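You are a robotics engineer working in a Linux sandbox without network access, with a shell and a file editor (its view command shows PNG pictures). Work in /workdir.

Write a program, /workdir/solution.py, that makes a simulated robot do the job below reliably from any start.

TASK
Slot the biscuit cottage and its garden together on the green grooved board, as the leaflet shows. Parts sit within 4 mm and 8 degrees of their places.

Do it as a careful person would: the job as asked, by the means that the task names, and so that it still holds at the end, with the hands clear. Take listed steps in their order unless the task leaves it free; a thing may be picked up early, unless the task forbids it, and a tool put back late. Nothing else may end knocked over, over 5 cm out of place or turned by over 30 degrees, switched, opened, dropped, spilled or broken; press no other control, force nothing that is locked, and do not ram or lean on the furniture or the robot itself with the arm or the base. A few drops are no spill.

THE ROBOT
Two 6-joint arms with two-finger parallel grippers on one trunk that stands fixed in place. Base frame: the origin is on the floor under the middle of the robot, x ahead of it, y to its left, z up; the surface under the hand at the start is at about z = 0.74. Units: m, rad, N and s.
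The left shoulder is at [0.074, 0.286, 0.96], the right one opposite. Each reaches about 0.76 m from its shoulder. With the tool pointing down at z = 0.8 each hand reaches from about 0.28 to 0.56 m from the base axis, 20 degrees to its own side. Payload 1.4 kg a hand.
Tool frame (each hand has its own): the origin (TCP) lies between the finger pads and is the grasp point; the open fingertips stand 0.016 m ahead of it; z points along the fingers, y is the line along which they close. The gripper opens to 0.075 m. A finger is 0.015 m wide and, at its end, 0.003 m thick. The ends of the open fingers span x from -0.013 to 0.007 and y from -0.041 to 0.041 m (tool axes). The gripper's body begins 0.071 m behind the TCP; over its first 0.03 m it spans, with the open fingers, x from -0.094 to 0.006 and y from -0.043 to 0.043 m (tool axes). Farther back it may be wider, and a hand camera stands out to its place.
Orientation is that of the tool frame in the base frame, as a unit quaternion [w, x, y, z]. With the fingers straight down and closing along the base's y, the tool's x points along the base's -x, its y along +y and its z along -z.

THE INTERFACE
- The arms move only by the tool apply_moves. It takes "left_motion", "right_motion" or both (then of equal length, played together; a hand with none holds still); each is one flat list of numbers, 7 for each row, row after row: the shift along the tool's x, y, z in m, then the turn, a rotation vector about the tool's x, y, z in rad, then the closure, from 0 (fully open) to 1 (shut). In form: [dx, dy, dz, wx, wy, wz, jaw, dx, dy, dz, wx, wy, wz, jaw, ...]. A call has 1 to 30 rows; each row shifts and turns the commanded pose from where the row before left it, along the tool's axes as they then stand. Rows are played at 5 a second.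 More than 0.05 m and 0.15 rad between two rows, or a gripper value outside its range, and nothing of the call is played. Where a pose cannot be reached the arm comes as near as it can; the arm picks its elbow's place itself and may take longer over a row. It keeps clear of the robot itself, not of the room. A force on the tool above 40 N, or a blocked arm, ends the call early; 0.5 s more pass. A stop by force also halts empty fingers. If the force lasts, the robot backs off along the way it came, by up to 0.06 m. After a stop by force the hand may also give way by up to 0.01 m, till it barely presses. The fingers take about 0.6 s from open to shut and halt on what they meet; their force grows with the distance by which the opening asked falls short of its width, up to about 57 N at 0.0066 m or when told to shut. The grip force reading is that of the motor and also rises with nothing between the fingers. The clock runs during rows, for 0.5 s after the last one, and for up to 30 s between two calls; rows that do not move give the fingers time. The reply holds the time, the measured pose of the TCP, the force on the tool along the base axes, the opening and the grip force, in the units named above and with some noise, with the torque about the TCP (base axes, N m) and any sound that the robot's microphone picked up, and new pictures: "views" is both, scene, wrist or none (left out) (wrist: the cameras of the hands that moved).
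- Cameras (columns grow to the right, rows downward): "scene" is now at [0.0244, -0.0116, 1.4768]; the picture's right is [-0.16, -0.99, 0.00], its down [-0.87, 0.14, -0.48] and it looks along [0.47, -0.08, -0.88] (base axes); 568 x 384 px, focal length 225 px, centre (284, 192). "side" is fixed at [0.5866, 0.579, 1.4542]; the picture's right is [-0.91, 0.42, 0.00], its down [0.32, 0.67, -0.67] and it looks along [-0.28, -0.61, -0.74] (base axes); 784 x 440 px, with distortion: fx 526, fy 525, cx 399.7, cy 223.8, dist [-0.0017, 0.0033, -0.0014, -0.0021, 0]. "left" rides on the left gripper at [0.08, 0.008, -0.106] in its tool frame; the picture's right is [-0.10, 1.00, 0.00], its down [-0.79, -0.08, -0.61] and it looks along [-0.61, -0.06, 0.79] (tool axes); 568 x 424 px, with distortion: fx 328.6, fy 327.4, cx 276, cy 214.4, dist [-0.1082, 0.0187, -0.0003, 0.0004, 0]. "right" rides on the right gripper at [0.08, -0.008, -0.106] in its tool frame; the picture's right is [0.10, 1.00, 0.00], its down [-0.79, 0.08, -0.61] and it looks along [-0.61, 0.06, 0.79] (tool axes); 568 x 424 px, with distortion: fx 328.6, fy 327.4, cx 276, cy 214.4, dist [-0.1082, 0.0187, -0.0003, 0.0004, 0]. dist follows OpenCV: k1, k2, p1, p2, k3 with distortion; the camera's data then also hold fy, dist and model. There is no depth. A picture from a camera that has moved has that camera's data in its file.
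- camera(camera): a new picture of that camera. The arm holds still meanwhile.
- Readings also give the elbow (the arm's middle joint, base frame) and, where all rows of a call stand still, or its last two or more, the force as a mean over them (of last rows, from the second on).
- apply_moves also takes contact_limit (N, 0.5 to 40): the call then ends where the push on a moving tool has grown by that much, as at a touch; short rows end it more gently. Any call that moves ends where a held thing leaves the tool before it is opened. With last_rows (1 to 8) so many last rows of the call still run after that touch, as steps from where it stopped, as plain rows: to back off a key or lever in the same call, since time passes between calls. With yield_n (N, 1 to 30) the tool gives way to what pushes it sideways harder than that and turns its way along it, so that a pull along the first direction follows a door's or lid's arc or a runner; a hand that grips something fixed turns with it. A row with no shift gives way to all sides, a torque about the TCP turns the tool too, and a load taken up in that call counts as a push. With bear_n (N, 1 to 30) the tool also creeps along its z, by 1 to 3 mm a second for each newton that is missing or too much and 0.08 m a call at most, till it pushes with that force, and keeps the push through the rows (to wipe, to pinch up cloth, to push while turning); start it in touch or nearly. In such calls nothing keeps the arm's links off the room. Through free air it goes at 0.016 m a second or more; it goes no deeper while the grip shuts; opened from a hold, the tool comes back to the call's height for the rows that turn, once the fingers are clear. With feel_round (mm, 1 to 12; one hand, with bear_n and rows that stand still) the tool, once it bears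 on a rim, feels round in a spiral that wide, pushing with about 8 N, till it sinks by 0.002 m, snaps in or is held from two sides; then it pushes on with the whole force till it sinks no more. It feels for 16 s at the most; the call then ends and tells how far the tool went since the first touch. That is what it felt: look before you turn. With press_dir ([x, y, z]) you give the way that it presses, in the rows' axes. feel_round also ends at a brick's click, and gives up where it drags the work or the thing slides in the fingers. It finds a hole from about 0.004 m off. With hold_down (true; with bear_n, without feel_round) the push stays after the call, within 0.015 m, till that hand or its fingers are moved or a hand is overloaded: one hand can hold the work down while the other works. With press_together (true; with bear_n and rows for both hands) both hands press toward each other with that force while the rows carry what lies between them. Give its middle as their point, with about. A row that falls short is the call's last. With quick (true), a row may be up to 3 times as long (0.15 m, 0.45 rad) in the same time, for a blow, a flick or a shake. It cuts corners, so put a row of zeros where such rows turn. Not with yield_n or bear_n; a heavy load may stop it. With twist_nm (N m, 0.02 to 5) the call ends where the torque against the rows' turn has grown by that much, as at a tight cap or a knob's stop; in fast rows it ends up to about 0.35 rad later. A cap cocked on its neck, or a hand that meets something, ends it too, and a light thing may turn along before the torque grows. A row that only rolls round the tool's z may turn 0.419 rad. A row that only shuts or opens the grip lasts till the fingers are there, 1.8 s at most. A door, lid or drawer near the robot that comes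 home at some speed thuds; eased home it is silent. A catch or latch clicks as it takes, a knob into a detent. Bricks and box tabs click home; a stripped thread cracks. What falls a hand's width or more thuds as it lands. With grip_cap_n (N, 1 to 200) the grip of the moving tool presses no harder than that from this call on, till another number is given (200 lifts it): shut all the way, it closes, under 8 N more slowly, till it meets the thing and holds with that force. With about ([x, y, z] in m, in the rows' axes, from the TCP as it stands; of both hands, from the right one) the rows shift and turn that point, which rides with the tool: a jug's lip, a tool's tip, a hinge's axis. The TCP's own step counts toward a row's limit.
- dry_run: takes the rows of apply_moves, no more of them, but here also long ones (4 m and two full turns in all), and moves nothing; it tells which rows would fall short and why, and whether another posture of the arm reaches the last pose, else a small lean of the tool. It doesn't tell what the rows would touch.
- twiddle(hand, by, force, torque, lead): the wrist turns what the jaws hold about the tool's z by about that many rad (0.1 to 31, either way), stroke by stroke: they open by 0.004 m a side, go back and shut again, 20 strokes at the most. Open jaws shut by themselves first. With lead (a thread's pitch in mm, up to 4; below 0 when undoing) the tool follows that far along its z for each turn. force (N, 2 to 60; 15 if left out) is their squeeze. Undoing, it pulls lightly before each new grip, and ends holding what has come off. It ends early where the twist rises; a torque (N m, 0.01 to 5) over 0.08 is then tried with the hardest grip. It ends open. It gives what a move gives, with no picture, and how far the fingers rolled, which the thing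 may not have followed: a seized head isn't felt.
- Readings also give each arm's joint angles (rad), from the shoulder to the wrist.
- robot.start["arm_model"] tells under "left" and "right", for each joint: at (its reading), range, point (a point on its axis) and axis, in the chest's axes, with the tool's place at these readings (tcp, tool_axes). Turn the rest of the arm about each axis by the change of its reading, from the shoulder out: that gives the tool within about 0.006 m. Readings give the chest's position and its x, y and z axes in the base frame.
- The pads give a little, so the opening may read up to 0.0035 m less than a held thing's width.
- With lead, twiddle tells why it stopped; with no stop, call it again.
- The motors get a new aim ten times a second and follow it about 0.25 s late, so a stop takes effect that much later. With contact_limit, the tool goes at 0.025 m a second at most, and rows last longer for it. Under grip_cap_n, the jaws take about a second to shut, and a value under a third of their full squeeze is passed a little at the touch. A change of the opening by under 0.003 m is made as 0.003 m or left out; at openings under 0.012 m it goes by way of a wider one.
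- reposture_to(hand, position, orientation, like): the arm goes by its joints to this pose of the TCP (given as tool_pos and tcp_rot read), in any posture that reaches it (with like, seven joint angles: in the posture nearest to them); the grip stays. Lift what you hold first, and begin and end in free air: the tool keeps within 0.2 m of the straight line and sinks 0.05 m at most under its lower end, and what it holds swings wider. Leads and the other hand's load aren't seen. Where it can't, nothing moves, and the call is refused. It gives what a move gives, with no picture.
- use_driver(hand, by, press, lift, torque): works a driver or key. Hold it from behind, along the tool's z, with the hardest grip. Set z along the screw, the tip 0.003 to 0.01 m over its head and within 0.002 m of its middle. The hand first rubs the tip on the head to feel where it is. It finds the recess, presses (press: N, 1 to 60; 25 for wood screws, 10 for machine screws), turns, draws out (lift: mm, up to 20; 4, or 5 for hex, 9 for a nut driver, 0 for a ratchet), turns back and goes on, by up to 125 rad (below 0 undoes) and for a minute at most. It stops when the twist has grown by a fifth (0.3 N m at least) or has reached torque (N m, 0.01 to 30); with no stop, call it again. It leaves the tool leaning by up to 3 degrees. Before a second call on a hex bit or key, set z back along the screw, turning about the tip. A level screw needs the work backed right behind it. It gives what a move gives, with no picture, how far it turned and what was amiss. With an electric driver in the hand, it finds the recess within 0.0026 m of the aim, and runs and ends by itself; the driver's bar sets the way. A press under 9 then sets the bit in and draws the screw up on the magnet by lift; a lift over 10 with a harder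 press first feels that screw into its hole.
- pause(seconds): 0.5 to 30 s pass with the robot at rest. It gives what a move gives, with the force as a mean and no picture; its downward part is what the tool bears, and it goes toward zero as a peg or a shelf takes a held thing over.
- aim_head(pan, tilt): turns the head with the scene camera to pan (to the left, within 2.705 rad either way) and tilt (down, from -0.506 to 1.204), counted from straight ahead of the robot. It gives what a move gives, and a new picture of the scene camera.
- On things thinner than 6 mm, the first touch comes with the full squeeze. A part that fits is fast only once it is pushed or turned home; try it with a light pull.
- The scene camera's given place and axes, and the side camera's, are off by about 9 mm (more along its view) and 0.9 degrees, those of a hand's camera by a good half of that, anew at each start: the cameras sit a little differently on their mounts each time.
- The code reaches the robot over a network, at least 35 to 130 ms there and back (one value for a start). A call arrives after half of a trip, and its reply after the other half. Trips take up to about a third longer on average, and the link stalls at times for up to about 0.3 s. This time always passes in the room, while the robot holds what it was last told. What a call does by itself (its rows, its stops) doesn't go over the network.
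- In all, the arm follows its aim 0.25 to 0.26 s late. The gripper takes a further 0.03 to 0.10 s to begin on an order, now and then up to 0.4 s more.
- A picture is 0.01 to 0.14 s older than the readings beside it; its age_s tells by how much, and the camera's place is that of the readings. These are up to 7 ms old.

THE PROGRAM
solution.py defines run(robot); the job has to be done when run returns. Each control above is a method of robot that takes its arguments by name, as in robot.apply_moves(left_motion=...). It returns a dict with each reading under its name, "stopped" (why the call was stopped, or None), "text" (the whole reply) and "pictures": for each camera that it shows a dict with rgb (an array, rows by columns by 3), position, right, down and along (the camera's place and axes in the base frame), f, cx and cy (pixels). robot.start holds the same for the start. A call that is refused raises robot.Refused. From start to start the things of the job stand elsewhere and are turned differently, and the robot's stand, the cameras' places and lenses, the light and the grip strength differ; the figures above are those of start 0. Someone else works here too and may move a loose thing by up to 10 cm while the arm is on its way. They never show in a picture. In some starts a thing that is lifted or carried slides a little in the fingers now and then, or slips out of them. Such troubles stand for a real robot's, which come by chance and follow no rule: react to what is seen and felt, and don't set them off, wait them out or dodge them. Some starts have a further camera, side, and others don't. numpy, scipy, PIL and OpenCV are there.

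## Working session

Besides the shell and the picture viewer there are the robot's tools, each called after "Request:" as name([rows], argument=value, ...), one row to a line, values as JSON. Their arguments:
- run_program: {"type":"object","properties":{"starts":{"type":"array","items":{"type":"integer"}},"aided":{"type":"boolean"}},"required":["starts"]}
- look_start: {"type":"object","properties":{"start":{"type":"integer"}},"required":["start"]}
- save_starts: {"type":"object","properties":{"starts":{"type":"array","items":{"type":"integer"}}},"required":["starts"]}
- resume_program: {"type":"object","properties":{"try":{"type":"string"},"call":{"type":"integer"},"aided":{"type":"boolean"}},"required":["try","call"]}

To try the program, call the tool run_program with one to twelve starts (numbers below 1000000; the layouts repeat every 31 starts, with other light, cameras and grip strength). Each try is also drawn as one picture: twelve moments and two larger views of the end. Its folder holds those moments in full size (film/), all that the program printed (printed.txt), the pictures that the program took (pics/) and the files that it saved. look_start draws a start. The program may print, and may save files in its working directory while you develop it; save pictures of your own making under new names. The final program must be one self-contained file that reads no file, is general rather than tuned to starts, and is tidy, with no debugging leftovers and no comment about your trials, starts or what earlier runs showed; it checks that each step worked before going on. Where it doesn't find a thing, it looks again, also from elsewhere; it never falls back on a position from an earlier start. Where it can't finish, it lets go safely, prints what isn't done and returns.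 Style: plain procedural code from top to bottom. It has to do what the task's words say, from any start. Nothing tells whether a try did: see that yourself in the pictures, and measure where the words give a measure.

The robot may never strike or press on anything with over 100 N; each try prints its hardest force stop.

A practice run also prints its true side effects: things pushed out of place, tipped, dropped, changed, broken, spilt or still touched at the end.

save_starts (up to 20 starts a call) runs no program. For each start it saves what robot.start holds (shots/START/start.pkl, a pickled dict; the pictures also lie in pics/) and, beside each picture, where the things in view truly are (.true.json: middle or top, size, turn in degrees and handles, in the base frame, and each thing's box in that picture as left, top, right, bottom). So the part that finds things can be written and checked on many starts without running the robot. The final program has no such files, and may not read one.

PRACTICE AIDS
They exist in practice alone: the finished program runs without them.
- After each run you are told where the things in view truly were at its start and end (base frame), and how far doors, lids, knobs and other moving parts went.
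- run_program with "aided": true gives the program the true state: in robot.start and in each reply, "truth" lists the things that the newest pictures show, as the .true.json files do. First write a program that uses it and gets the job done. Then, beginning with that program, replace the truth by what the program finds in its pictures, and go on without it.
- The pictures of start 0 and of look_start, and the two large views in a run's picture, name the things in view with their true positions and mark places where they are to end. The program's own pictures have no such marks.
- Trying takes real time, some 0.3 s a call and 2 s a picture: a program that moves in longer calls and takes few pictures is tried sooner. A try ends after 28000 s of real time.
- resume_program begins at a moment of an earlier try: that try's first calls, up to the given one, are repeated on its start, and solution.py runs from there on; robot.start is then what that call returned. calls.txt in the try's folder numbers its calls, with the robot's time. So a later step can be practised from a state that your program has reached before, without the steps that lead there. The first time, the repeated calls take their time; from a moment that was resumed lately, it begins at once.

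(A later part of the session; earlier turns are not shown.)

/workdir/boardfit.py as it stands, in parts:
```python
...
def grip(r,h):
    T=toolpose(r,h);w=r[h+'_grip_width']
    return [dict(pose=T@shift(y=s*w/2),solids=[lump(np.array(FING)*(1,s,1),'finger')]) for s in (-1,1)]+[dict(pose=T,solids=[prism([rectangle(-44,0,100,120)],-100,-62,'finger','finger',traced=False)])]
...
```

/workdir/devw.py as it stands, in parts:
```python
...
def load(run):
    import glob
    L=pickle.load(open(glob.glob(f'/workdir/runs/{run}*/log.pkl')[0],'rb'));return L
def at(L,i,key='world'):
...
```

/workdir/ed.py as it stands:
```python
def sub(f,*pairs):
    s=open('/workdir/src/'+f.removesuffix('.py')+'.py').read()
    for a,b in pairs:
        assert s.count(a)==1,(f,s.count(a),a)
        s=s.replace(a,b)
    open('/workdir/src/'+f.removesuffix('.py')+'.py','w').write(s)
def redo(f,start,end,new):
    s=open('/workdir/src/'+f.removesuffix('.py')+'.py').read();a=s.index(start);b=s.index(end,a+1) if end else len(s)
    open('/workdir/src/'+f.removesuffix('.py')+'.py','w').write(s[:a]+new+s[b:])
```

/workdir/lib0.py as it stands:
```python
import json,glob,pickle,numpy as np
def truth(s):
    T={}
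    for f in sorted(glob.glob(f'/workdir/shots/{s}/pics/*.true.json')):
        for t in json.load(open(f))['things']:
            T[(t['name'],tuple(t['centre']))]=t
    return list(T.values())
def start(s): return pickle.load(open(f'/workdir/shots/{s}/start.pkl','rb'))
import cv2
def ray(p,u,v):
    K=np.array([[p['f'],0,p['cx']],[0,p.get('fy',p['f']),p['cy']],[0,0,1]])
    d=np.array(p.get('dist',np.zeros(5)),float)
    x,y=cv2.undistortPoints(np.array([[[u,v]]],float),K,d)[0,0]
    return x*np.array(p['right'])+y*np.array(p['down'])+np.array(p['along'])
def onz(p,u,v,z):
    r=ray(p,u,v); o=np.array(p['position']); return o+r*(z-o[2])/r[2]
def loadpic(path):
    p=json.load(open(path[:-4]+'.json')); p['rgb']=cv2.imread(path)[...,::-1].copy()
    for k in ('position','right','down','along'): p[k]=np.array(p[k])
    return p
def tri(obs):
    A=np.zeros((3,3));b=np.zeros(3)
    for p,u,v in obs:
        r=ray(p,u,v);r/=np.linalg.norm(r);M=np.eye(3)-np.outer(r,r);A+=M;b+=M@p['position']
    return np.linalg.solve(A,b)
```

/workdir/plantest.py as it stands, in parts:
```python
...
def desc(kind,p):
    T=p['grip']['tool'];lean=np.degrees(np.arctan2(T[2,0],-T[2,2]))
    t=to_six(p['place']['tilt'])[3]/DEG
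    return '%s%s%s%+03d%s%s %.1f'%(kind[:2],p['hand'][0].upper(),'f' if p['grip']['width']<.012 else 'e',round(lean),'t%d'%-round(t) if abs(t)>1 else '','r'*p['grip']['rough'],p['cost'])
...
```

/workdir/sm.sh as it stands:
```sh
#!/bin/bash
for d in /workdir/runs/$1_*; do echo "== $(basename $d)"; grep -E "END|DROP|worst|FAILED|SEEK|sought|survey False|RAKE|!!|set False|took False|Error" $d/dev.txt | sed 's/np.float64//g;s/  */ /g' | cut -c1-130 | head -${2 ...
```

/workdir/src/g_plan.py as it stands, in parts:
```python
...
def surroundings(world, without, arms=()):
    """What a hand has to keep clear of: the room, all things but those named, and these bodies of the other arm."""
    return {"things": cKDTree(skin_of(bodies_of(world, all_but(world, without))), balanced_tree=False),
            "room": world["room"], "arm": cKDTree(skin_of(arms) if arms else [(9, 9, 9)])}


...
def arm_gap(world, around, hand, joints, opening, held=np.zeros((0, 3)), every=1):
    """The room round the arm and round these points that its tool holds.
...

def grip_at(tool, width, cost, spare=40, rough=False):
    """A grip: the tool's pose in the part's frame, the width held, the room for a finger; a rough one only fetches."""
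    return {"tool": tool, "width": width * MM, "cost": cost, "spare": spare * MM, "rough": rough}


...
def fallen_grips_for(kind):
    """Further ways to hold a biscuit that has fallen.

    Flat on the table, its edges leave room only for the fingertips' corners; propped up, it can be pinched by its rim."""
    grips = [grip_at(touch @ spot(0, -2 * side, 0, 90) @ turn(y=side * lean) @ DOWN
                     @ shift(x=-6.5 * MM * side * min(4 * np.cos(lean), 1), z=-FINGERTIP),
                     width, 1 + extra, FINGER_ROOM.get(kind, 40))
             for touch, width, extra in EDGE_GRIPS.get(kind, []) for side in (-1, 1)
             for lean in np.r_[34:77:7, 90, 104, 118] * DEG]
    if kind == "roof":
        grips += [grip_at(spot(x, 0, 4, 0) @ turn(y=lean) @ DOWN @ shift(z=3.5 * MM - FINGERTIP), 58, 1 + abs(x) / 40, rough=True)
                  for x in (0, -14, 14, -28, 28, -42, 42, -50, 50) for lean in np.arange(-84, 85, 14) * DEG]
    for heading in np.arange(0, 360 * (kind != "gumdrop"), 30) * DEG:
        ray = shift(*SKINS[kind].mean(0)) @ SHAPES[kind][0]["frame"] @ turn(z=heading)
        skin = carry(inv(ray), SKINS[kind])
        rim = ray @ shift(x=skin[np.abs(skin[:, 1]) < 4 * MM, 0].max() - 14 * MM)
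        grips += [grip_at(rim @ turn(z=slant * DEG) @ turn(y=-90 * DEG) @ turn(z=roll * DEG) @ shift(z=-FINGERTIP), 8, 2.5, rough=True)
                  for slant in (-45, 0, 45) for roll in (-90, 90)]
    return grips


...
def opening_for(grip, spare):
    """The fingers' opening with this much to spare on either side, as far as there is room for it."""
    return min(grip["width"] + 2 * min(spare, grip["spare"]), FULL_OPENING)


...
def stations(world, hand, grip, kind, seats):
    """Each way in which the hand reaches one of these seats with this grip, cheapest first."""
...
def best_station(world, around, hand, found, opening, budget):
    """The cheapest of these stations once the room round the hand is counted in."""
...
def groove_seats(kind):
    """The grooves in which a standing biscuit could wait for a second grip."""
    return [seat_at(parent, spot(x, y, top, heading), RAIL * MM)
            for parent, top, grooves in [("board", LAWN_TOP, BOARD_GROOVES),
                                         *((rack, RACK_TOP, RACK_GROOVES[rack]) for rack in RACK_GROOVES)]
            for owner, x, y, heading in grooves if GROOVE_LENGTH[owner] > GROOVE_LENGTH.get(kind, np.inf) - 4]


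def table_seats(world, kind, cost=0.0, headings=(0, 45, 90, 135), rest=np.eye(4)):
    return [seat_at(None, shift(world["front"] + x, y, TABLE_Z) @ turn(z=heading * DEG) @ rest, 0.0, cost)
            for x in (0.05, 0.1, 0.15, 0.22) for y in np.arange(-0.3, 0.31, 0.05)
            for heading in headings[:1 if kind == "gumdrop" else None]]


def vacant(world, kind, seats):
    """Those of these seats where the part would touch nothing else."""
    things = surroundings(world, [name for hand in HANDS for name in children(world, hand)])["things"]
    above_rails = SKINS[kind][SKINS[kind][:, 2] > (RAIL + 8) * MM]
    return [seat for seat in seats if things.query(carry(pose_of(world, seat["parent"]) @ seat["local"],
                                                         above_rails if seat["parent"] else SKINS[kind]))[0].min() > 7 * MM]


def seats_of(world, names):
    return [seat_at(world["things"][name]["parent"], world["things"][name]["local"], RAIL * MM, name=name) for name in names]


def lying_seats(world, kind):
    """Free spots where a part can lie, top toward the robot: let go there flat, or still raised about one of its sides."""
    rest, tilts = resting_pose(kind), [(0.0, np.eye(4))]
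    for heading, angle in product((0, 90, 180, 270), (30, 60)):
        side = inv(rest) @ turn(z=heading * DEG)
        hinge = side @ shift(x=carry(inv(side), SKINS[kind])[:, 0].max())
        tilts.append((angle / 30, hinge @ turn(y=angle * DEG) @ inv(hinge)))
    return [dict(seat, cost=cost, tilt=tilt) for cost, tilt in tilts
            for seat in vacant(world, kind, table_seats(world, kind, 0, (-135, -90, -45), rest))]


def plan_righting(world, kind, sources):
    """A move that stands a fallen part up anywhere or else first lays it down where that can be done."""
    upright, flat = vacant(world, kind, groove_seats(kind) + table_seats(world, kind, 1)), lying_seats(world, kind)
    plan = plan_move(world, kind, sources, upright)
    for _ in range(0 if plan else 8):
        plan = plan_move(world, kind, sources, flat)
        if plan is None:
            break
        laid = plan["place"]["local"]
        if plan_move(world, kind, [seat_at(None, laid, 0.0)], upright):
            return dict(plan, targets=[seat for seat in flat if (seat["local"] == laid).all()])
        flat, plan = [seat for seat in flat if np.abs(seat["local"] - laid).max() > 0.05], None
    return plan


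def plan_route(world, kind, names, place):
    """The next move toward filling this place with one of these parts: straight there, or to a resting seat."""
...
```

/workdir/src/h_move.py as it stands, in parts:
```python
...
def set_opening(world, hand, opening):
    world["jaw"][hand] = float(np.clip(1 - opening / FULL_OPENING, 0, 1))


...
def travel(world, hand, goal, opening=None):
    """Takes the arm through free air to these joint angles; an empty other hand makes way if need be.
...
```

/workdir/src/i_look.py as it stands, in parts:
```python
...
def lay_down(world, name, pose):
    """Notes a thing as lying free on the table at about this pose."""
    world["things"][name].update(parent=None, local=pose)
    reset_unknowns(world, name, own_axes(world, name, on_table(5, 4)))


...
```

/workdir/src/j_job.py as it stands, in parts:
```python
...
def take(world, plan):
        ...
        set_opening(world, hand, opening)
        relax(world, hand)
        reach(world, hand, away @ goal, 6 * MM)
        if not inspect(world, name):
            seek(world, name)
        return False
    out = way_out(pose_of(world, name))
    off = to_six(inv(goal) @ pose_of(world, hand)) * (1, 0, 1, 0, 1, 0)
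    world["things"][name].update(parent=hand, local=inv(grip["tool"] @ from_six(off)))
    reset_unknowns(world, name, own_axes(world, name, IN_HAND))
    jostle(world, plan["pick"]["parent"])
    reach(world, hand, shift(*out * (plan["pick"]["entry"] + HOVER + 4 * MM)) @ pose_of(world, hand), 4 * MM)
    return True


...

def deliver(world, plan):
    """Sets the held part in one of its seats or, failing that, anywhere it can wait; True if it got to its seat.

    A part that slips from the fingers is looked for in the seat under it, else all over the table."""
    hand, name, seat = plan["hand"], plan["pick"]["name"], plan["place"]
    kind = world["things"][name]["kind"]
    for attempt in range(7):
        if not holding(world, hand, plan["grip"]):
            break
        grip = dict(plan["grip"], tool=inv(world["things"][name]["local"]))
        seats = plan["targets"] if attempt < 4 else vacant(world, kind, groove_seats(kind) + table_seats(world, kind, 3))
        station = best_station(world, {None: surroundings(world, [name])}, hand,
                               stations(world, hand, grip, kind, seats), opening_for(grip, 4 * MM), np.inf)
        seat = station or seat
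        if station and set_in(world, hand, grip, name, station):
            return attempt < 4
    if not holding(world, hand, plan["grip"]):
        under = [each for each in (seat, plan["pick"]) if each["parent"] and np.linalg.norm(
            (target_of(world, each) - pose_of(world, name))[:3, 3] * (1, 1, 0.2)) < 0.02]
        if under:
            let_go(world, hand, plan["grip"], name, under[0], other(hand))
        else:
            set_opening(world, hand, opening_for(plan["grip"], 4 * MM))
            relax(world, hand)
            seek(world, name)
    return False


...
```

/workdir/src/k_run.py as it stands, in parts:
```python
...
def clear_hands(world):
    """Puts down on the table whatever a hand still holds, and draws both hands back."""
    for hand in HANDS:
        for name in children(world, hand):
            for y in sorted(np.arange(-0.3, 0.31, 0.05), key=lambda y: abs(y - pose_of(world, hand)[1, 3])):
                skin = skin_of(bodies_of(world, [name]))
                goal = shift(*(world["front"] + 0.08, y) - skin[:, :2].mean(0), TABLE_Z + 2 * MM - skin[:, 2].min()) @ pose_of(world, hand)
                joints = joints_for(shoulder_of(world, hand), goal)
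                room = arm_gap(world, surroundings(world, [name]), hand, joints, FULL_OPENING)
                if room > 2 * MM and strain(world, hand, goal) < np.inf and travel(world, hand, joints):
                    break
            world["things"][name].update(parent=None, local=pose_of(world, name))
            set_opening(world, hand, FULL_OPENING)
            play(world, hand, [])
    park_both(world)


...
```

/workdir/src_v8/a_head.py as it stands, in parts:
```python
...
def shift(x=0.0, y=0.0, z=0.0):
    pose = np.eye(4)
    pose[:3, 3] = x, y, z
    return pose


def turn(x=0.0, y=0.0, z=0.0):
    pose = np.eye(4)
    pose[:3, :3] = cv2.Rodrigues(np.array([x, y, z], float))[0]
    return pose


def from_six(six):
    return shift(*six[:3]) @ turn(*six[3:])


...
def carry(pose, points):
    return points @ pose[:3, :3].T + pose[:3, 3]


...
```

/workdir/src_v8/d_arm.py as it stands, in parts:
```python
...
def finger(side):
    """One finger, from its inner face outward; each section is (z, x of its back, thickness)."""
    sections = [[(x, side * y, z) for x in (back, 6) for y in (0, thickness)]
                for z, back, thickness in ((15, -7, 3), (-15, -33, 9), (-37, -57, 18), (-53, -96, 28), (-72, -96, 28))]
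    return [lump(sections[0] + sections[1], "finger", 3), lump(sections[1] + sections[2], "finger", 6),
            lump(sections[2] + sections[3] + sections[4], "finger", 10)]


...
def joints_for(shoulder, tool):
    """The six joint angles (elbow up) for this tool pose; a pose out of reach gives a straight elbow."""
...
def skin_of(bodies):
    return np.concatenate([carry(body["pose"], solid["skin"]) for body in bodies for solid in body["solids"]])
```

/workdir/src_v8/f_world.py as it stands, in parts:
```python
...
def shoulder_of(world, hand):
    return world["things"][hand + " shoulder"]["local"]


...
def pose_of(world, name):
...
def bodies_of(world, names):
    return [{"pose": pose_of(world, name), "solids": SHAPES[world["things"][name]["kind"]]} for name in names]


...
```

```bash
cd /workdir; for d in runs/056_*; do echo "== $d"; grep -E "END|DROP|FAILED|SEEK|sought|sight roof|likely|tumbled|TAKE roof|RAKE|!!|set (False|True) roof|took False|Error" $d/dev.txt | sed -n '/TAKE roof/,$p' | sed 's/np.float64//g;s/  */ /g;s/array//g' | cut -c1-140; done
```

```text
== runs/056_start100
 484 TAKE roof 1 right edge-35 at [-9. 0. 17.] tilt 0 cost 0.6 to board [-10. 36.] call 272
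 509 DROP ['roof 1'] [509. -32. 855.] call 287
 510 set False roof 1 misfit [36.3 0.3] pre call 289 t 536.3
 541 SEEK roof 1 [506. -20. 821.] call 303
 548 sight roof 1 [(0.81, 528.0, -72.0), (0.74, 531.0, -75.0)]
 566 likely [(1.22, 511.0, -70.0, 767.0, 53), (1.19, 510.0, -68.0, 767.0, 129)]
 583 tumbled True roof 1 [510. -70. 769.] tilt 52 (([503., -72., 770.]), 38)
 583 sought True roof 1 [511. -73. 767.]
 632 TAKE roof 1 right face+135 at [-55. -32. 4.] tilt 0 cost 3.5 to None [337. 150.] call 318
 692 set True roof 1 misfit [195.9 58.7] pre -0.8/2.7/0 call 339 t 681.8
 696 TAKE roof 1 left edge+0 at [-0. 0. 16.] tilt 0 cost 0.0 to board [-80. 36.] call 339
 722 DROP ['roof 1'] [496. 64. 927.] call 352
 725 set False roof 1 misfit [106.9 0.2] pre call 354 t 716.4
 726 SEEK roof 1 [498. 64. 928.] call 355
 730 sight roof 1 [(0.94, 474.0, 131.0), (0.91, 474.0, 132.0)]
 748 likely [(2.25, 471.0, 129.0, 751.0, 167), (2.23, 469.0, 128.0, 747.0, 1)]
 764 tumbled True roof 1 [468. 128. 754.] tilt 6 (([469., 129., 755.]), 84)
 764 sought True roof 1 [468. 128. 750.]
 772 TAKE roof 1 left edge-21 at [-5. 0. 17.] tilt 0 cost 1.4 to board [-80. 36.] call 369
 795 DROP ['roof 1'] [493. 61. 853.] call 380
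 797 set False roof 1 misfit [35. 0.5] pre call 382 t 796.6
 825 SEEK roof 1 [496. 48. 821.] call 396
 832 sight roof 1 [(0.92, 495.0, 126.0), (0.87, 495.0, 126.0)]
 850 likely [(2.23, 487.0, 121.0, 749.0, 172), (2.21, 491.0, 124.0, 751.0, 165)]
 866 tumbled True roof 1 [488. 123. 753.] tilt 18 (([490., 123., 753.]), 108)
 866 sought True roof 1 [488. 122. 750.]
 872 TAKE roof 1 left edge-42 at [-24. 0. 16.] tilt 0 cost 1.4 to board [-80. 36.] call 412
 895 DROP ['roof 1'] [491. 95. 858.] call 425
 896 set False roof 1 misfit [59.9 8.4] pre call 427 t 915.3
 897 SEEK roof 1 [491. 96. 858.] call 428
 899 sight roof 1 [(0.93, 480.0, 153.0), (0.86, 483.0, 153.0)]
 915 likely [(2.31, 476.0, 149.0, 755.0, 23), (2.27, 473.0, 150.0, 756.0, 157)]
 930 tumbled True roof 1 [474. 150. 756.] tilt 15 (([475., 151., 755.]), 107)
 930 sought True roof 1 [475. 151. 752.]
 933 TAKE roof 1 left edge-42 at [-24. 0. 16.] tilt 0 cost 2.3 to board [-80. 36.] call 442
 989 set True roof 1 misfit [0.6 0.5] pre 0.4/2.4/0 call 475 t 1014.3
 991 TAKE roof 2 left edge+21 at [ 5. 0. 17.] tilt 0 cost 2.4 to None [337. 150.] call 475
1024 set True roof 2 misfit [204.7 53. ] pre 0.3/0.5/-0 call 499 t 1053.3
1024 TAKE roof 2 right edge-14 at [-4. 0. 17.] tilt 0 cost 0.7 to board [-10. 36.] call 499
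1092 set True roof 2 misfit [1.1 0.6] pre 1.1/1.4/1 call 551 t 1117.9
1097 END t 1127.2 cpu 197 open {'toadstool': 1, 'frog': 1, 'gumdrop': 2, 'gate': 1, 'fence': 4}
== runs/056_start101
 455 TAKE roof 1 right edge-28 at [-7. 0. 17.] tilt 0 cost 0.5 to board [-10. 36.] call 271
 479 DROP ['roof 1'] [ 525. -147. 954.] call 285
 481 set False roof 1 misfit [133.8 1. ] pre call 287 t 507.1
 481 SEEK roof 1 [ 524. -146. 952.] call 288
 484 sight roof 1 [(0.71, 501.0, -207.0), (0.64, 507.0, -204.0)]
 502 likely [(1.91, 494.0, -198.0, 757.0, 23), (1.89, 500.0, -186.0, 758.0, 25)]
 514 tumbled True roof 1 [ 491. -198. 759.] tilt 23 (([ 489., -193., 760.]), 113)
 514 sought True roof 1 [ 490. -197. 755.]
 560 TAKE roof 1 right face+135 at [ 45. -39. 4.] tilt -30 cost 4.8 to None [356. 100.] call 300
 624 set True roof 1 misfit [236.1 46.3] pre 0.6/3.2/1 call 326 t 623.8
 625 TAKE roof 1 right edge-7 at [-2. 0. 16.] tilt 0 cost 0.3 to board [-10. 36.] call 326
 656 DROP ['roof 1'] [ 530. -146. 901.] call 342
 658 set False roof 1 misfit [81.5 1. ] pre call 344 t 666.5
 658 SEEK roof 1 [ 529. -145. 900.] call 345
 662 sight roof 1 [(0.83, 540.0, -189.0), (0.77, 543.0, -189.0)]
 683 likely [(1.61, 520.0, -182.0, 766.0, 132), (1.53, 522.0, -185.0, 768.0, 125)]
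 702 tumbled True roof 1 [ 519. -184. 769.] tilt 51 (([ 520., -179., 770.]), 141)
 702 sought True roof 1 [ 520. -187. 766.]
 750 TAKE roof 1 right face+135 at [53. 10. 4.] tilt 0 cost 3.5 to None [356. 200.] call 360
 867 set True roof 1 misfit [307.7 48.6] pre 5.7/1.6/0 2.9/1.4/0 call 406 t 841.2
 867 TAKE roof 1 right edge-49 at [-11. 0. 15.] tilt 0 cost 1.2 to board [-10. 36.] call 406
 891 DROP ['roof 1'] [ 521. -147. 840.] call 420
 894 set False roof 1 misfit [23.9 0.4] pre call 422 t 874.5
 928 SEEK roof 1 [ 524. -133. 821.] call 437
 932 sight roof 1 [(0.83, 543.0, -189.0), (0.78, 546.0, -189.0)]
 952 likely [(1.36, 522.0, -180.0, 766.0, 49), (1.35, 525.0, -182.0, 767.0, 48)]
 966 tumbled True roof 1 [ 524. -180. 769.] tilt 51 (([ 524., -177., 770.]), 40)
 966 sought True roof 1 [ 524. -183. 767.]
1009 TAKE roof 1 right face+135 at [53. 10. 4.] tilt 0 cost 3.5 to None [356. 200.] call 452
1076 set True roof 1 misfit [315.7 60.1] pre 0.0/2.0/0 call 483 t 1057.2
1077 TAKE roof 1 left edge-14 at [-4. 0. 17.] tilt 0 cost 0.1 to board [-80. 36.] call 483
1098 DROP ['roof 1'] [505. 6. 847.] call 500
1100 set False roof 1 misfit [75.8 13.9] pre call 502 t 1094.7
1100 SEEK roof 1 [507. 5. 849.] call 503
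1103 sight roof 1 [(0.91, 513.0, 6.0), (0.83, 513.0, 12.0)]
1116 likely [(2.08, 510.0, 2.0, 752.0, 175), (2.07, 508.0, 3.0, 752.0, 172)]
1126 tumbled True roof 1 [507. 5. 753.] tilt 10 (([511., 11., 754.]), 82)
1126 sought True roof 1 [506. 5. 749.]
1134 TAKE roof 1 left edge-21 at [-5. 0. 17.] tilt 0 cost 2.7 to board [-80. 36.] call 515
1187 set True roof 1 misfit [0.7 0.5] pre 0.0/1.6/0 call 548 t 1185.1
1190 RAKE board [ 485.4 -138.4 740. ] [ 0. -0. -89.1] way [1. 0.02] 40.0 call 548
1216 TAKE roof 2 right edge-28 at [-7. 0. 17.] tilt 0 cost 1.8 to board [-10. 36.] call 564
1274 set True roof 2 misfit [0.7 0.4] pre 1.9/1.3/-1 call 600 t 1275.4
1279 END t 1284.6 cpu 254 open {'toadstool': 1, 'frog': 1, 'gumdrop': 2, 'gate': 1, 'fence': 4}
== runs/056_start106
 455 TAKE roof 1 right edge-28 at [-7. 0. 17.] tilt 0 cost 0.4 to board [-10. 36.] call 243
 479 DROP ['roof 1'] [495. -72. 854.] call 256
 481 set False roof 1 misfit [35.6 0.2] pre call 258 t 509.3
 510 SEEK roof 1 [498. -60. 821.] call 272
 517 sight roof 1 [(0.78, 495.0, -105.0), (0.76, 495.0, -105.0)]
 534 likely [(1.3, 480.0, -104.0, 766.0, 42), (1.21, 479.0, -105.0, 766.0, 136)]
 547 tumbled True roof 1 [ 477. -103. 768.] tilt 48 (([476., -92., 769.]), 42)
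 547 sought True roof 1 [ 477. -106. 766.]
 602 TAKE roof 1 right face+135 at [46. 39. 4.] tilt -60 cost 4.5 to None [ 339. -300.] call 286
 656 set True roof 1 misfit [287.4 93. ] pre 1.3/3.3/0 call 309 t 665.5
 656 TAKE roof 1 right edge-7 at [-2. 0. 16.] tilt 0 cost 0.1 to board [-10. 36.] call 309
 679 DROP ['roof 1'] [495. -75. 845.] call 321
 681 set False roof 1 misfit [26.8 0.4] pre call 323 t 699.7
 715 SEEK roof 1 [495. -61. 821.] call 339
 719 sight roof 1 [(0.65, 510.0, -114.0), (0.64, 510.0, -111.0)]
 740 likely [(1.12, 494.0, -111.0, 770.0, 56), (1.03, 489.0, -112.0, 770.0, 55)]
 759 tumbled True roof 1 [ 491. -112. 770.] tilt 57 (([ 492., -100., 772.]), 33)
 759 sought True roof 1 [ 491. -115. 768.]
 795 TAKE roof 1 left face+135 at [55. 32. 4.] tilt 0 cost 4.5 to None [339. 150.] call 354
 858 set True roof 1 misfit [228.6 50.1] pre 0.8/1.5/-0 call 379 t 876.5
 858 TAKE roof 1 left edge-49 at [-11. 0. 15.] tilt 0 cost 1.6 to board [-10. 36.] call 379
 882 DROP ['roof 1'] [484. -72. 860.] call 390
 884 set False roof 1 misfit [43.1 0.4] pre call 392 t 909.8
 920 SEEK roof 1 [493. -57. 821.] call 409
 924 sight roof 1 [(0.79, 498.0, -105.0), (0.77, 498.0, -105.0)]
 941 likely [(1.7, 483.0, -102.0, 767.0, 45), (1.62, 476.0, -101.0, 766.0, 133)]
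 953 tumbled True roof 1 [ 480. -102. 768.] tilt 47 (([482., -92., 769.]), 138)
 953 sought True roof 1 [ 480. -105. 765.]
 988 TAKE roof 1 right face+135 at [46. 39. 4.] tilt -60 cost 4.5 to None [ 339. -300.] call 422
1041 set True roof 1 misfit [289.9 92. ] pre 1.5/1.1/1 call 445 t 1073.6
1041 TAKE roof 1 right edge-7 at [-2. 0. 16.] tilt 0 cost 1.1 to board [-10. 36.] call 445
1068 DROP ['roof 1'] [484. -95. 914.] call 458
1070 set False roof 1 misfit [100.1 8.9] pre call 460 t 1109.5
1070 SEEK roof 1 [487. -94. 916.] call 461
1073 sight roof 1 [(0.49, 498.0, -105.0), (0.49, 498.0, -84.0)]
1088 likely [(1.08, 485.0, -81.0, 767.0, 38), (1.02, 486.0, -89.0, 771.0, 60)]
1102 tumbled True roof 1 [484. -93. 770.] tilt 65 (([487., -83., 773.]), 25)
1102 sought True roof 1 [485. -89. 769.]
1121 FAILED roof
1131 END t 1178.8 cpu 267 open {'roof': 2, 'toadstool': 1, 'frog': 1, 'gumdrop': 2, 'gate': 1, 'fence': 4}
== runs/056_start99
 491 TAKE roof 2 right edge-35 at [-9. 0. 17.] tilt 0 cost 0.7 to board [-80. 36.] call 284
 515 DROP ['roof 2'] [435. -47. 906.] call 299
 517 set False roof 2 misfit [105.8 63.1] pre call 301 t 538.4
 517 SEEK roof 2 [434. -47. 906.] call 302
 520 sight roof 2 [(0.87, 426.0, -21.0), (0.71, 429.0, -27.0)]
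 548 likely [(2.03, 416.0, -22.0, 753.0, 6), (1.93, 416.0, -20.0, 752.0, 174)]
 568 tumbled True roof 2 [416. -18. 756.] tilt 1 (([423., -15., 758.]), 90)
 568 sought True roof 2 [416. -18. 752.]
 598 TAKE roof 2 right edge-14 at [39. 0. 15.] tilt 0 cost 5.1 to None [ 311. -300.] call 319
 624 FAILED roof
 634 END t 662.3 cpu 100 open {'roof': 2, 'toadstool': 1, 'frog': 1, 'gumdrop': 2, 'gate': 1, 'fence': 4}
```

```bash
cd /workdir; cat > v/t106.py <<'E'
import sys; sys.path.insert(0,'/workdir')
from devw import *
L=load('056_start106');ims=[]
for i in (-3,-2,-1):
    w,v=at(L,len(L)+i,'after');ims.append(v['rgb'][::-1,::-1,::-1].astype(np.uint8))
cv2.imwrite('/workdir/v/o.png',np.hstack(ims))
n='roof 1';src=seats_of(w,[n]);ar=surroundings(w,[n]);out=[]
for h in HANDS:
    for g in GRIPS['roof']+FALLEN_GRIPS['roof']:
        for s in stations(w,h,g,'roof',src):
            out.append((round(min(arm_gap(w,ar,h,joints_for(shoulder_of(w,h),t),opening_for(g,8*MM)) for t in s['tools'])*1e3,1),round(min(arm_gap(w,ar,h,joints_for(shoulder_of(w,h),t),opening_for(g,4*MM)) for t in s['tools'])*1e3,1),h,g['width'],(g['tool'][:3,3]*1e3).round().tolist(),s['tools'][0][:3,2].round(2).tolist()))
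for o in sorted(out)[::-1][:8]: print(o)
E
python3 v/t106.py; tail -12 runs/056_start99/dev.txt | cut -c1-170
```

```text
(np.float64(-0.3), np.float64(-0.3), 'right', 0.008, [-56.0, 31.0, 4.0], [0.83, -0.34, -0.45])
(np.float64(-0.3), np.float64(-0.3), 'left', 0.008, [-56.0, 31.0, 4.0], [0.83, -0.34, -0.45])
(np.float64(-0.7), np.float64(-1.2), 'right', 0.008, [23.0, -22.0, 4.0], [0.94, -0.25, -0.23])
(np.float64(-0.7), np.float64(-1.2), 'left', 0.008, [23.0, -22.0, 4.0], [0.94, -0.25, -0.23])
(np.float64(-1.0), np.float64(-0.7), 'right', 0.008, [-27.0, 22.0, 4.0], [0.94, -0.25, -0.23])
(np.float64(-1.0), np.float64(-0.7), 'left', 0.008, [-27.0, 22.0, 4.0], [0.94, -0.25, -0.23])
(np.float64(-2.4), np.float64(-2.4), 'right', 0.008, [54.0, -32.0, 4.0], [0.83, -0.34, -0.45])
(np.float64(-2.4), np.float64(-2.4), 'left', 0.008, [54.0, -32.0, 4.0], [0.83, -0.34, -0.45])
 616    pic 84 right roof 2 0.91 rel 2.6 own [-0.4  0.4  0.8] [0.3 0.5 0.1] 
 616    reach True [ 0.3 -0.2  0.1] [-0.   0.  -0.2] call 323
 617    reach True [-2.3 -0.3 -1.9] [ 0.1 -0.2 -0.3] call 324
 618    reach True [0.4 0.  0.6] [ 0.  -0.   0.1] call 325
 621    squeezed 56.6 10.7
 624    reach True [-1.3 -0.  -1.2] [-0.1  0.   0. ] call 329
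 624  took True 0.0566 11.0 call 329
 624 FAILED roof
 630   travel right True [0.363 0.13  0.759] lead [-1.1 -1.7  5.6] [0.6 0.2 0.2] call 330
 634   travel right True [ 0.325 -0.322  1.15 ] lead [ 2.2  3.1 -1. ] [ 0.1  0.1 -0.3] call 333
 634 END t 662.3 cpu 100 open {'roof': 2, 'toadstool': 1, 'frog': 1, 'gumdrop': 2, 'gate': 1, 'fence': 4}
 634   worst ((np.float64(334.2708614265115), np.float64(11.826177251627348)), 'frog 7')
```

View /workdir/v/o.png

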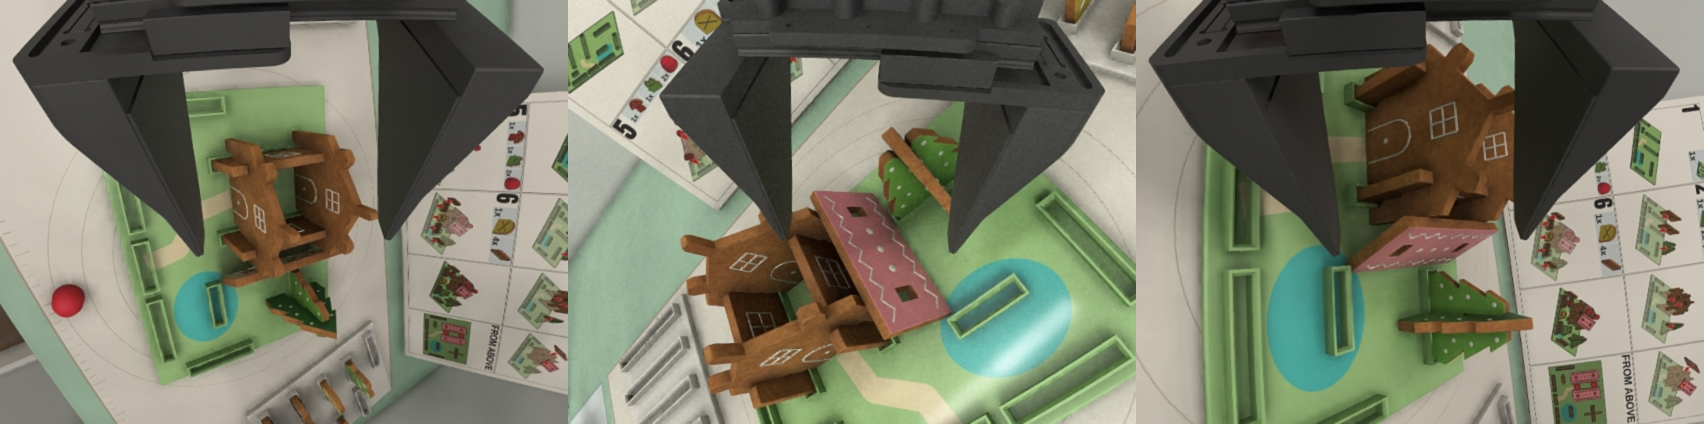

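```bash
cd /workdir; cat > v/t106b.py <<'E'
import sys; sys.path.insert(0,'/workdir')
from devw import *
L=load('056_start106');w,v=at(L,len(L)-1,'after');kind='roof'
n='roof 1';src=seats_of(w,[n]);ar=surroundings(w,[n]);out=[]
for heading in np.arange(0,360,15)*DEG:
  for depth in (10,14):
    ray = shift(*SKINS[kind].mean(0)) @ SHAPES[kind][0]["frame"] @ turn(z=heading)
    skin = carry(inv(ray), SKINS[kind])
    rim = ray @ shift(x=skin[np.abs(skin[:, 1]) < 4 * MM, 0].max() - depth * MM)
    for slant,roll,skew in product(range(-80,81,20),(-90,90),(0,-15,15)):
        g=grip_at(rim @ turn(z=slant * DEG) @ turn(y=(skew-90) * DEG) @ turn(z=roll * DEG) @ shift(z=-FINGERTIP), 8, 2.5, rough=True)
        for h in HANDS:
          for s in stations(w,h,g,'roof',src)[:1]:
            out.append((float(round(min(arm_gap(w,ar,h,joints_for(shoulder_of(w,h),t),opening_for(g,6*MM)) for t in s['tools'])*1e3,1)),h,round(heading/DEG),depth,slant,roll,skew,s['tools'][0][:3,2].round(2).tolist()))
for sk in (0,-15,15):
  print(sk,sum(o[0]>1.5 for o in out if o[6]==sk))
  for o in [o for o in sorted(out)[::-1] if o[6]==sk][:5]: print(o)
E
time python3 v/t106b.py
```

```text
0 0
(0.8, 'right', 345, 10, -20, 90, 0, [0.78, -0.36, -0.52])
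(0.8, 'right', 330, 10, 0, 90, 0, [0.83, -0.34, -0.45])
(0.8, 'left', 345, 10, -20, 90, 0, [0.78, -0.36, -0.52])
(0.8, 'left', 330, 10, 0, 90, 0, [0.83, -0.34, -0.45])
(0.5, 'right', 165, 10, -20, 90, 0, [0.78, -0.36, -0.52])
-15 30
(5.7, 'right', 165, 10, -20, 90, -15, [0.78, -0.12, -0.61])
(5.7, 'left', 165, 10, -20, 90, -15, [0.78, -0.12, -0.61])
(5.0, 'right', 345, 10, -20, 90, -15, [0.78, -0.12, -0.61])
(5.0, 'left', 345, 10, -20, 90, -15, [0.78, -0.12, -0.61])
(4.1, 'right', 345, 14, -20, 90, -15, [0.78, -0.12, -0.61])
15 2
(2.3, 'right', 165, 10, -40, -90, 15, [0.47, -0.65, -0.6])
(1.6, 'right', 345, 10, -40, -90, 15, [0.47, -0.65, -0.6])
(1.1, 'right', 150, 10, -20, -90, 15, [0.53, -0.64, -0.56])
(1.0, 'right', 330, 10, -20, -90, 15, [0.53, -0.64, -0.56])
(0.9, 'right', 150, 14, -20, -90, 15, [0.53, -0.64, -0.56])
real	0m14.181s
user	0m14.312s
sys	0m0.072s
```

```bash
cd /workdir; python3 - <<'E'
from ed import *
sub('g_plan',('''def grip_at(tool, width, cost, spare=40, rough=False):
    """A grip: the tool's pose in the part's frame, the width held, the room for a finger; a rough one only fetches."""
    return {"tool": tool, "width": width * MM, "cost": cost, "spare": spare * MM, "rough": rough}
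''','''def grip_at(tool, width, cost, spare=40, rough=False, skew=0.0):
    """A grip: the tool's pose in the part's frame, the width held and the room for a finger.

    A rough grip only serves to fetch a part; a skew one turns it by that angle as the fingers shut."""
    return {"tool": tool @ turn(x=skew), "width": width * MM, "cost": cost + 4 * abs(skew), "spare": spare * MM,
            "rough": rough, "skew": skew}
'''),
('''        rim = ray @ shift(x=skin[np.abs(skin[:, 1]) < 4 * MM, 0].max() - 14 * MM)
        grips += [grip_at(rim @ turn(z=slant * DEG) @ turn(y=-90 * DEG) @ turn(z=roll * DEG) @ shift(z=-FINGERTIP), 8, 2.5, rough=True)
                  for slant in (-45, 0, 45) for roll in (-90, 90)]
''','''        rim = ray @ shift(x=skin[np.abs(skin[:, 1]) < 4 * MM, 0].max() - 13 * MM)
        grips += [grip_at(rim @ turn(z=slant) @ turn(y=-90 * DEG) @ turn(z=roll) @ shift(z=-FINGERTIP), 8, 2.5, 8, True, skew)
                  for slant, roll, skew in np.radians(list(product((-40, 0, 40), (-90, 90), (-16, 0, 16))))]
'''),
('''def lying_seats(world, kind):''','''def waiting_seats(world, kind):
    """Free grooves and spots on the table where a part can stand."""
    return vacant(world, kind, groove_seats(kind) + table_seats(world, kind, 2))


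def dumping_seats(world, name):
    """Free spots on the table where a part can be put down just as it hangs in the fingers."""
    kind, skin = world["things"][name]["kind"], skin_of(bodies_of(world, [name]))
    rest = shift(*-skin[:, :2].mean(0), -skin[:, 2].min()) @ pose_of(world, name)
    return vacant(world, kind, table_seats(world, kind, 0, range(0, 360, 45), rest))


def lying_seats(world, kind):'''),
('upright, flat = vacant(world, kind, groove_seats(kind) + table_seats(world, kind, 1)), lying_seats(world, kind)','upright, flat = waiting_seats(world, kind), lying_seats(world, kind)'))
sub('j_job',('local=inv(grip["tool"] @ from_six(off)))','local=inv(grip["tool"] @ turn(x=-grip["skew"]) @ from_six(off)))'),
('''def deliver(world, plan):''','''def station_for_held(world, hand, grip, name, seats):
    return best_station(world, {None: surroundings(world, [name])}, hand,
                        stations(world, hand, grip, world["things"][name]["kind"], seats), opening_for(grip, 4 * MM), np.inf)


def deliver(world, plan):'''),
('''    for attempt in range(7):
''','''    for attempt in range(9):
'''),
('''        seats = plan["targets"] if attempt < 4 else vacant(world, kind, groove_seats(kind) + table_seats(world, kind, 3))
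        station = best_station(world, {None: surroundings(world, [name])}, hand,
                               stations(world, hand, grip, kind, seats), opening_for(grip, 4 * MM), np.inf)
''','''        seats = plan["targets"] if attempt < 4 else waiting_seats(world, kind) if attempt < 7 else dumping_seats(world, name)
        station = station_for_held(world, hand, grip, name, seats)
'''))
redo('k_run','            for y in sorted(np.arange','            world["things"][name].update(parent=None','''            grip = grip_at(inv(world["things"][name]["local"]), world["reading"][hand + "_grip_width"] / MM, 0)
            station = station_for_held(world, hand, grip, name, dumping_seats(world, name))
            if station:
                travel(world, hand, joints_for(shoulder_of(world, hand), shift(z=2 * MM) @ station["tools"][0]))
''')
sub('k_run',('            set_opening(world, hand, FULL_OPENING)\n','            set_opening(world, hand, opening_for(grip, 4 * MM))\n'))
E
cat > v/t106c.py <<'E'
import sys; sys.path.insert(0,'/workdir')
from plantest import *
L=load('056_start106');w,v=at(L,len(L)-1,'after');t=time.time()
p=plan_route(w,'roof',['roof 1'],PLACES['roof'][0]);print(p and (desc('roof',p),p['grip']['skew'],p['place']['local'][:2,3]),time.time()-t)
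E
python3 v/t106c.py; python3 mkdrop.py "cleft tree,wall,wall,pointed tree,gable,gable" gable 0.0 1.0
```

```text
None 15.08237910270691
```

```bash
cd /workdir; python3 - <<'E'
from ed import *
sub('g_plan',('''    for heading in np.arange(0, 360 * (kind != "gumdrop"), 30) * DEG:
''','''    for heading in () if kind == "gumdrop" else np.arange(-90, 91, 15) * DEG:
'''),('.max() - 13 * MM)','.max() - 12 * MM)'),('8, 2.5, 8, True, skew)','8, 2.5, 6.5, True, skew)'),('product((-40, 0, 40), (-90, 90), (-16, 0, 16))','product((-50, -20, 20, 50), (-90, 90), (-16, 0, 16))'))
E
python3 v/t106c.py
```

```text
('roRf+00r 5.3', np.float64(-0.2792526803190927), array([ 0.33871785, -0.25      ])) 17.023420810699463
```

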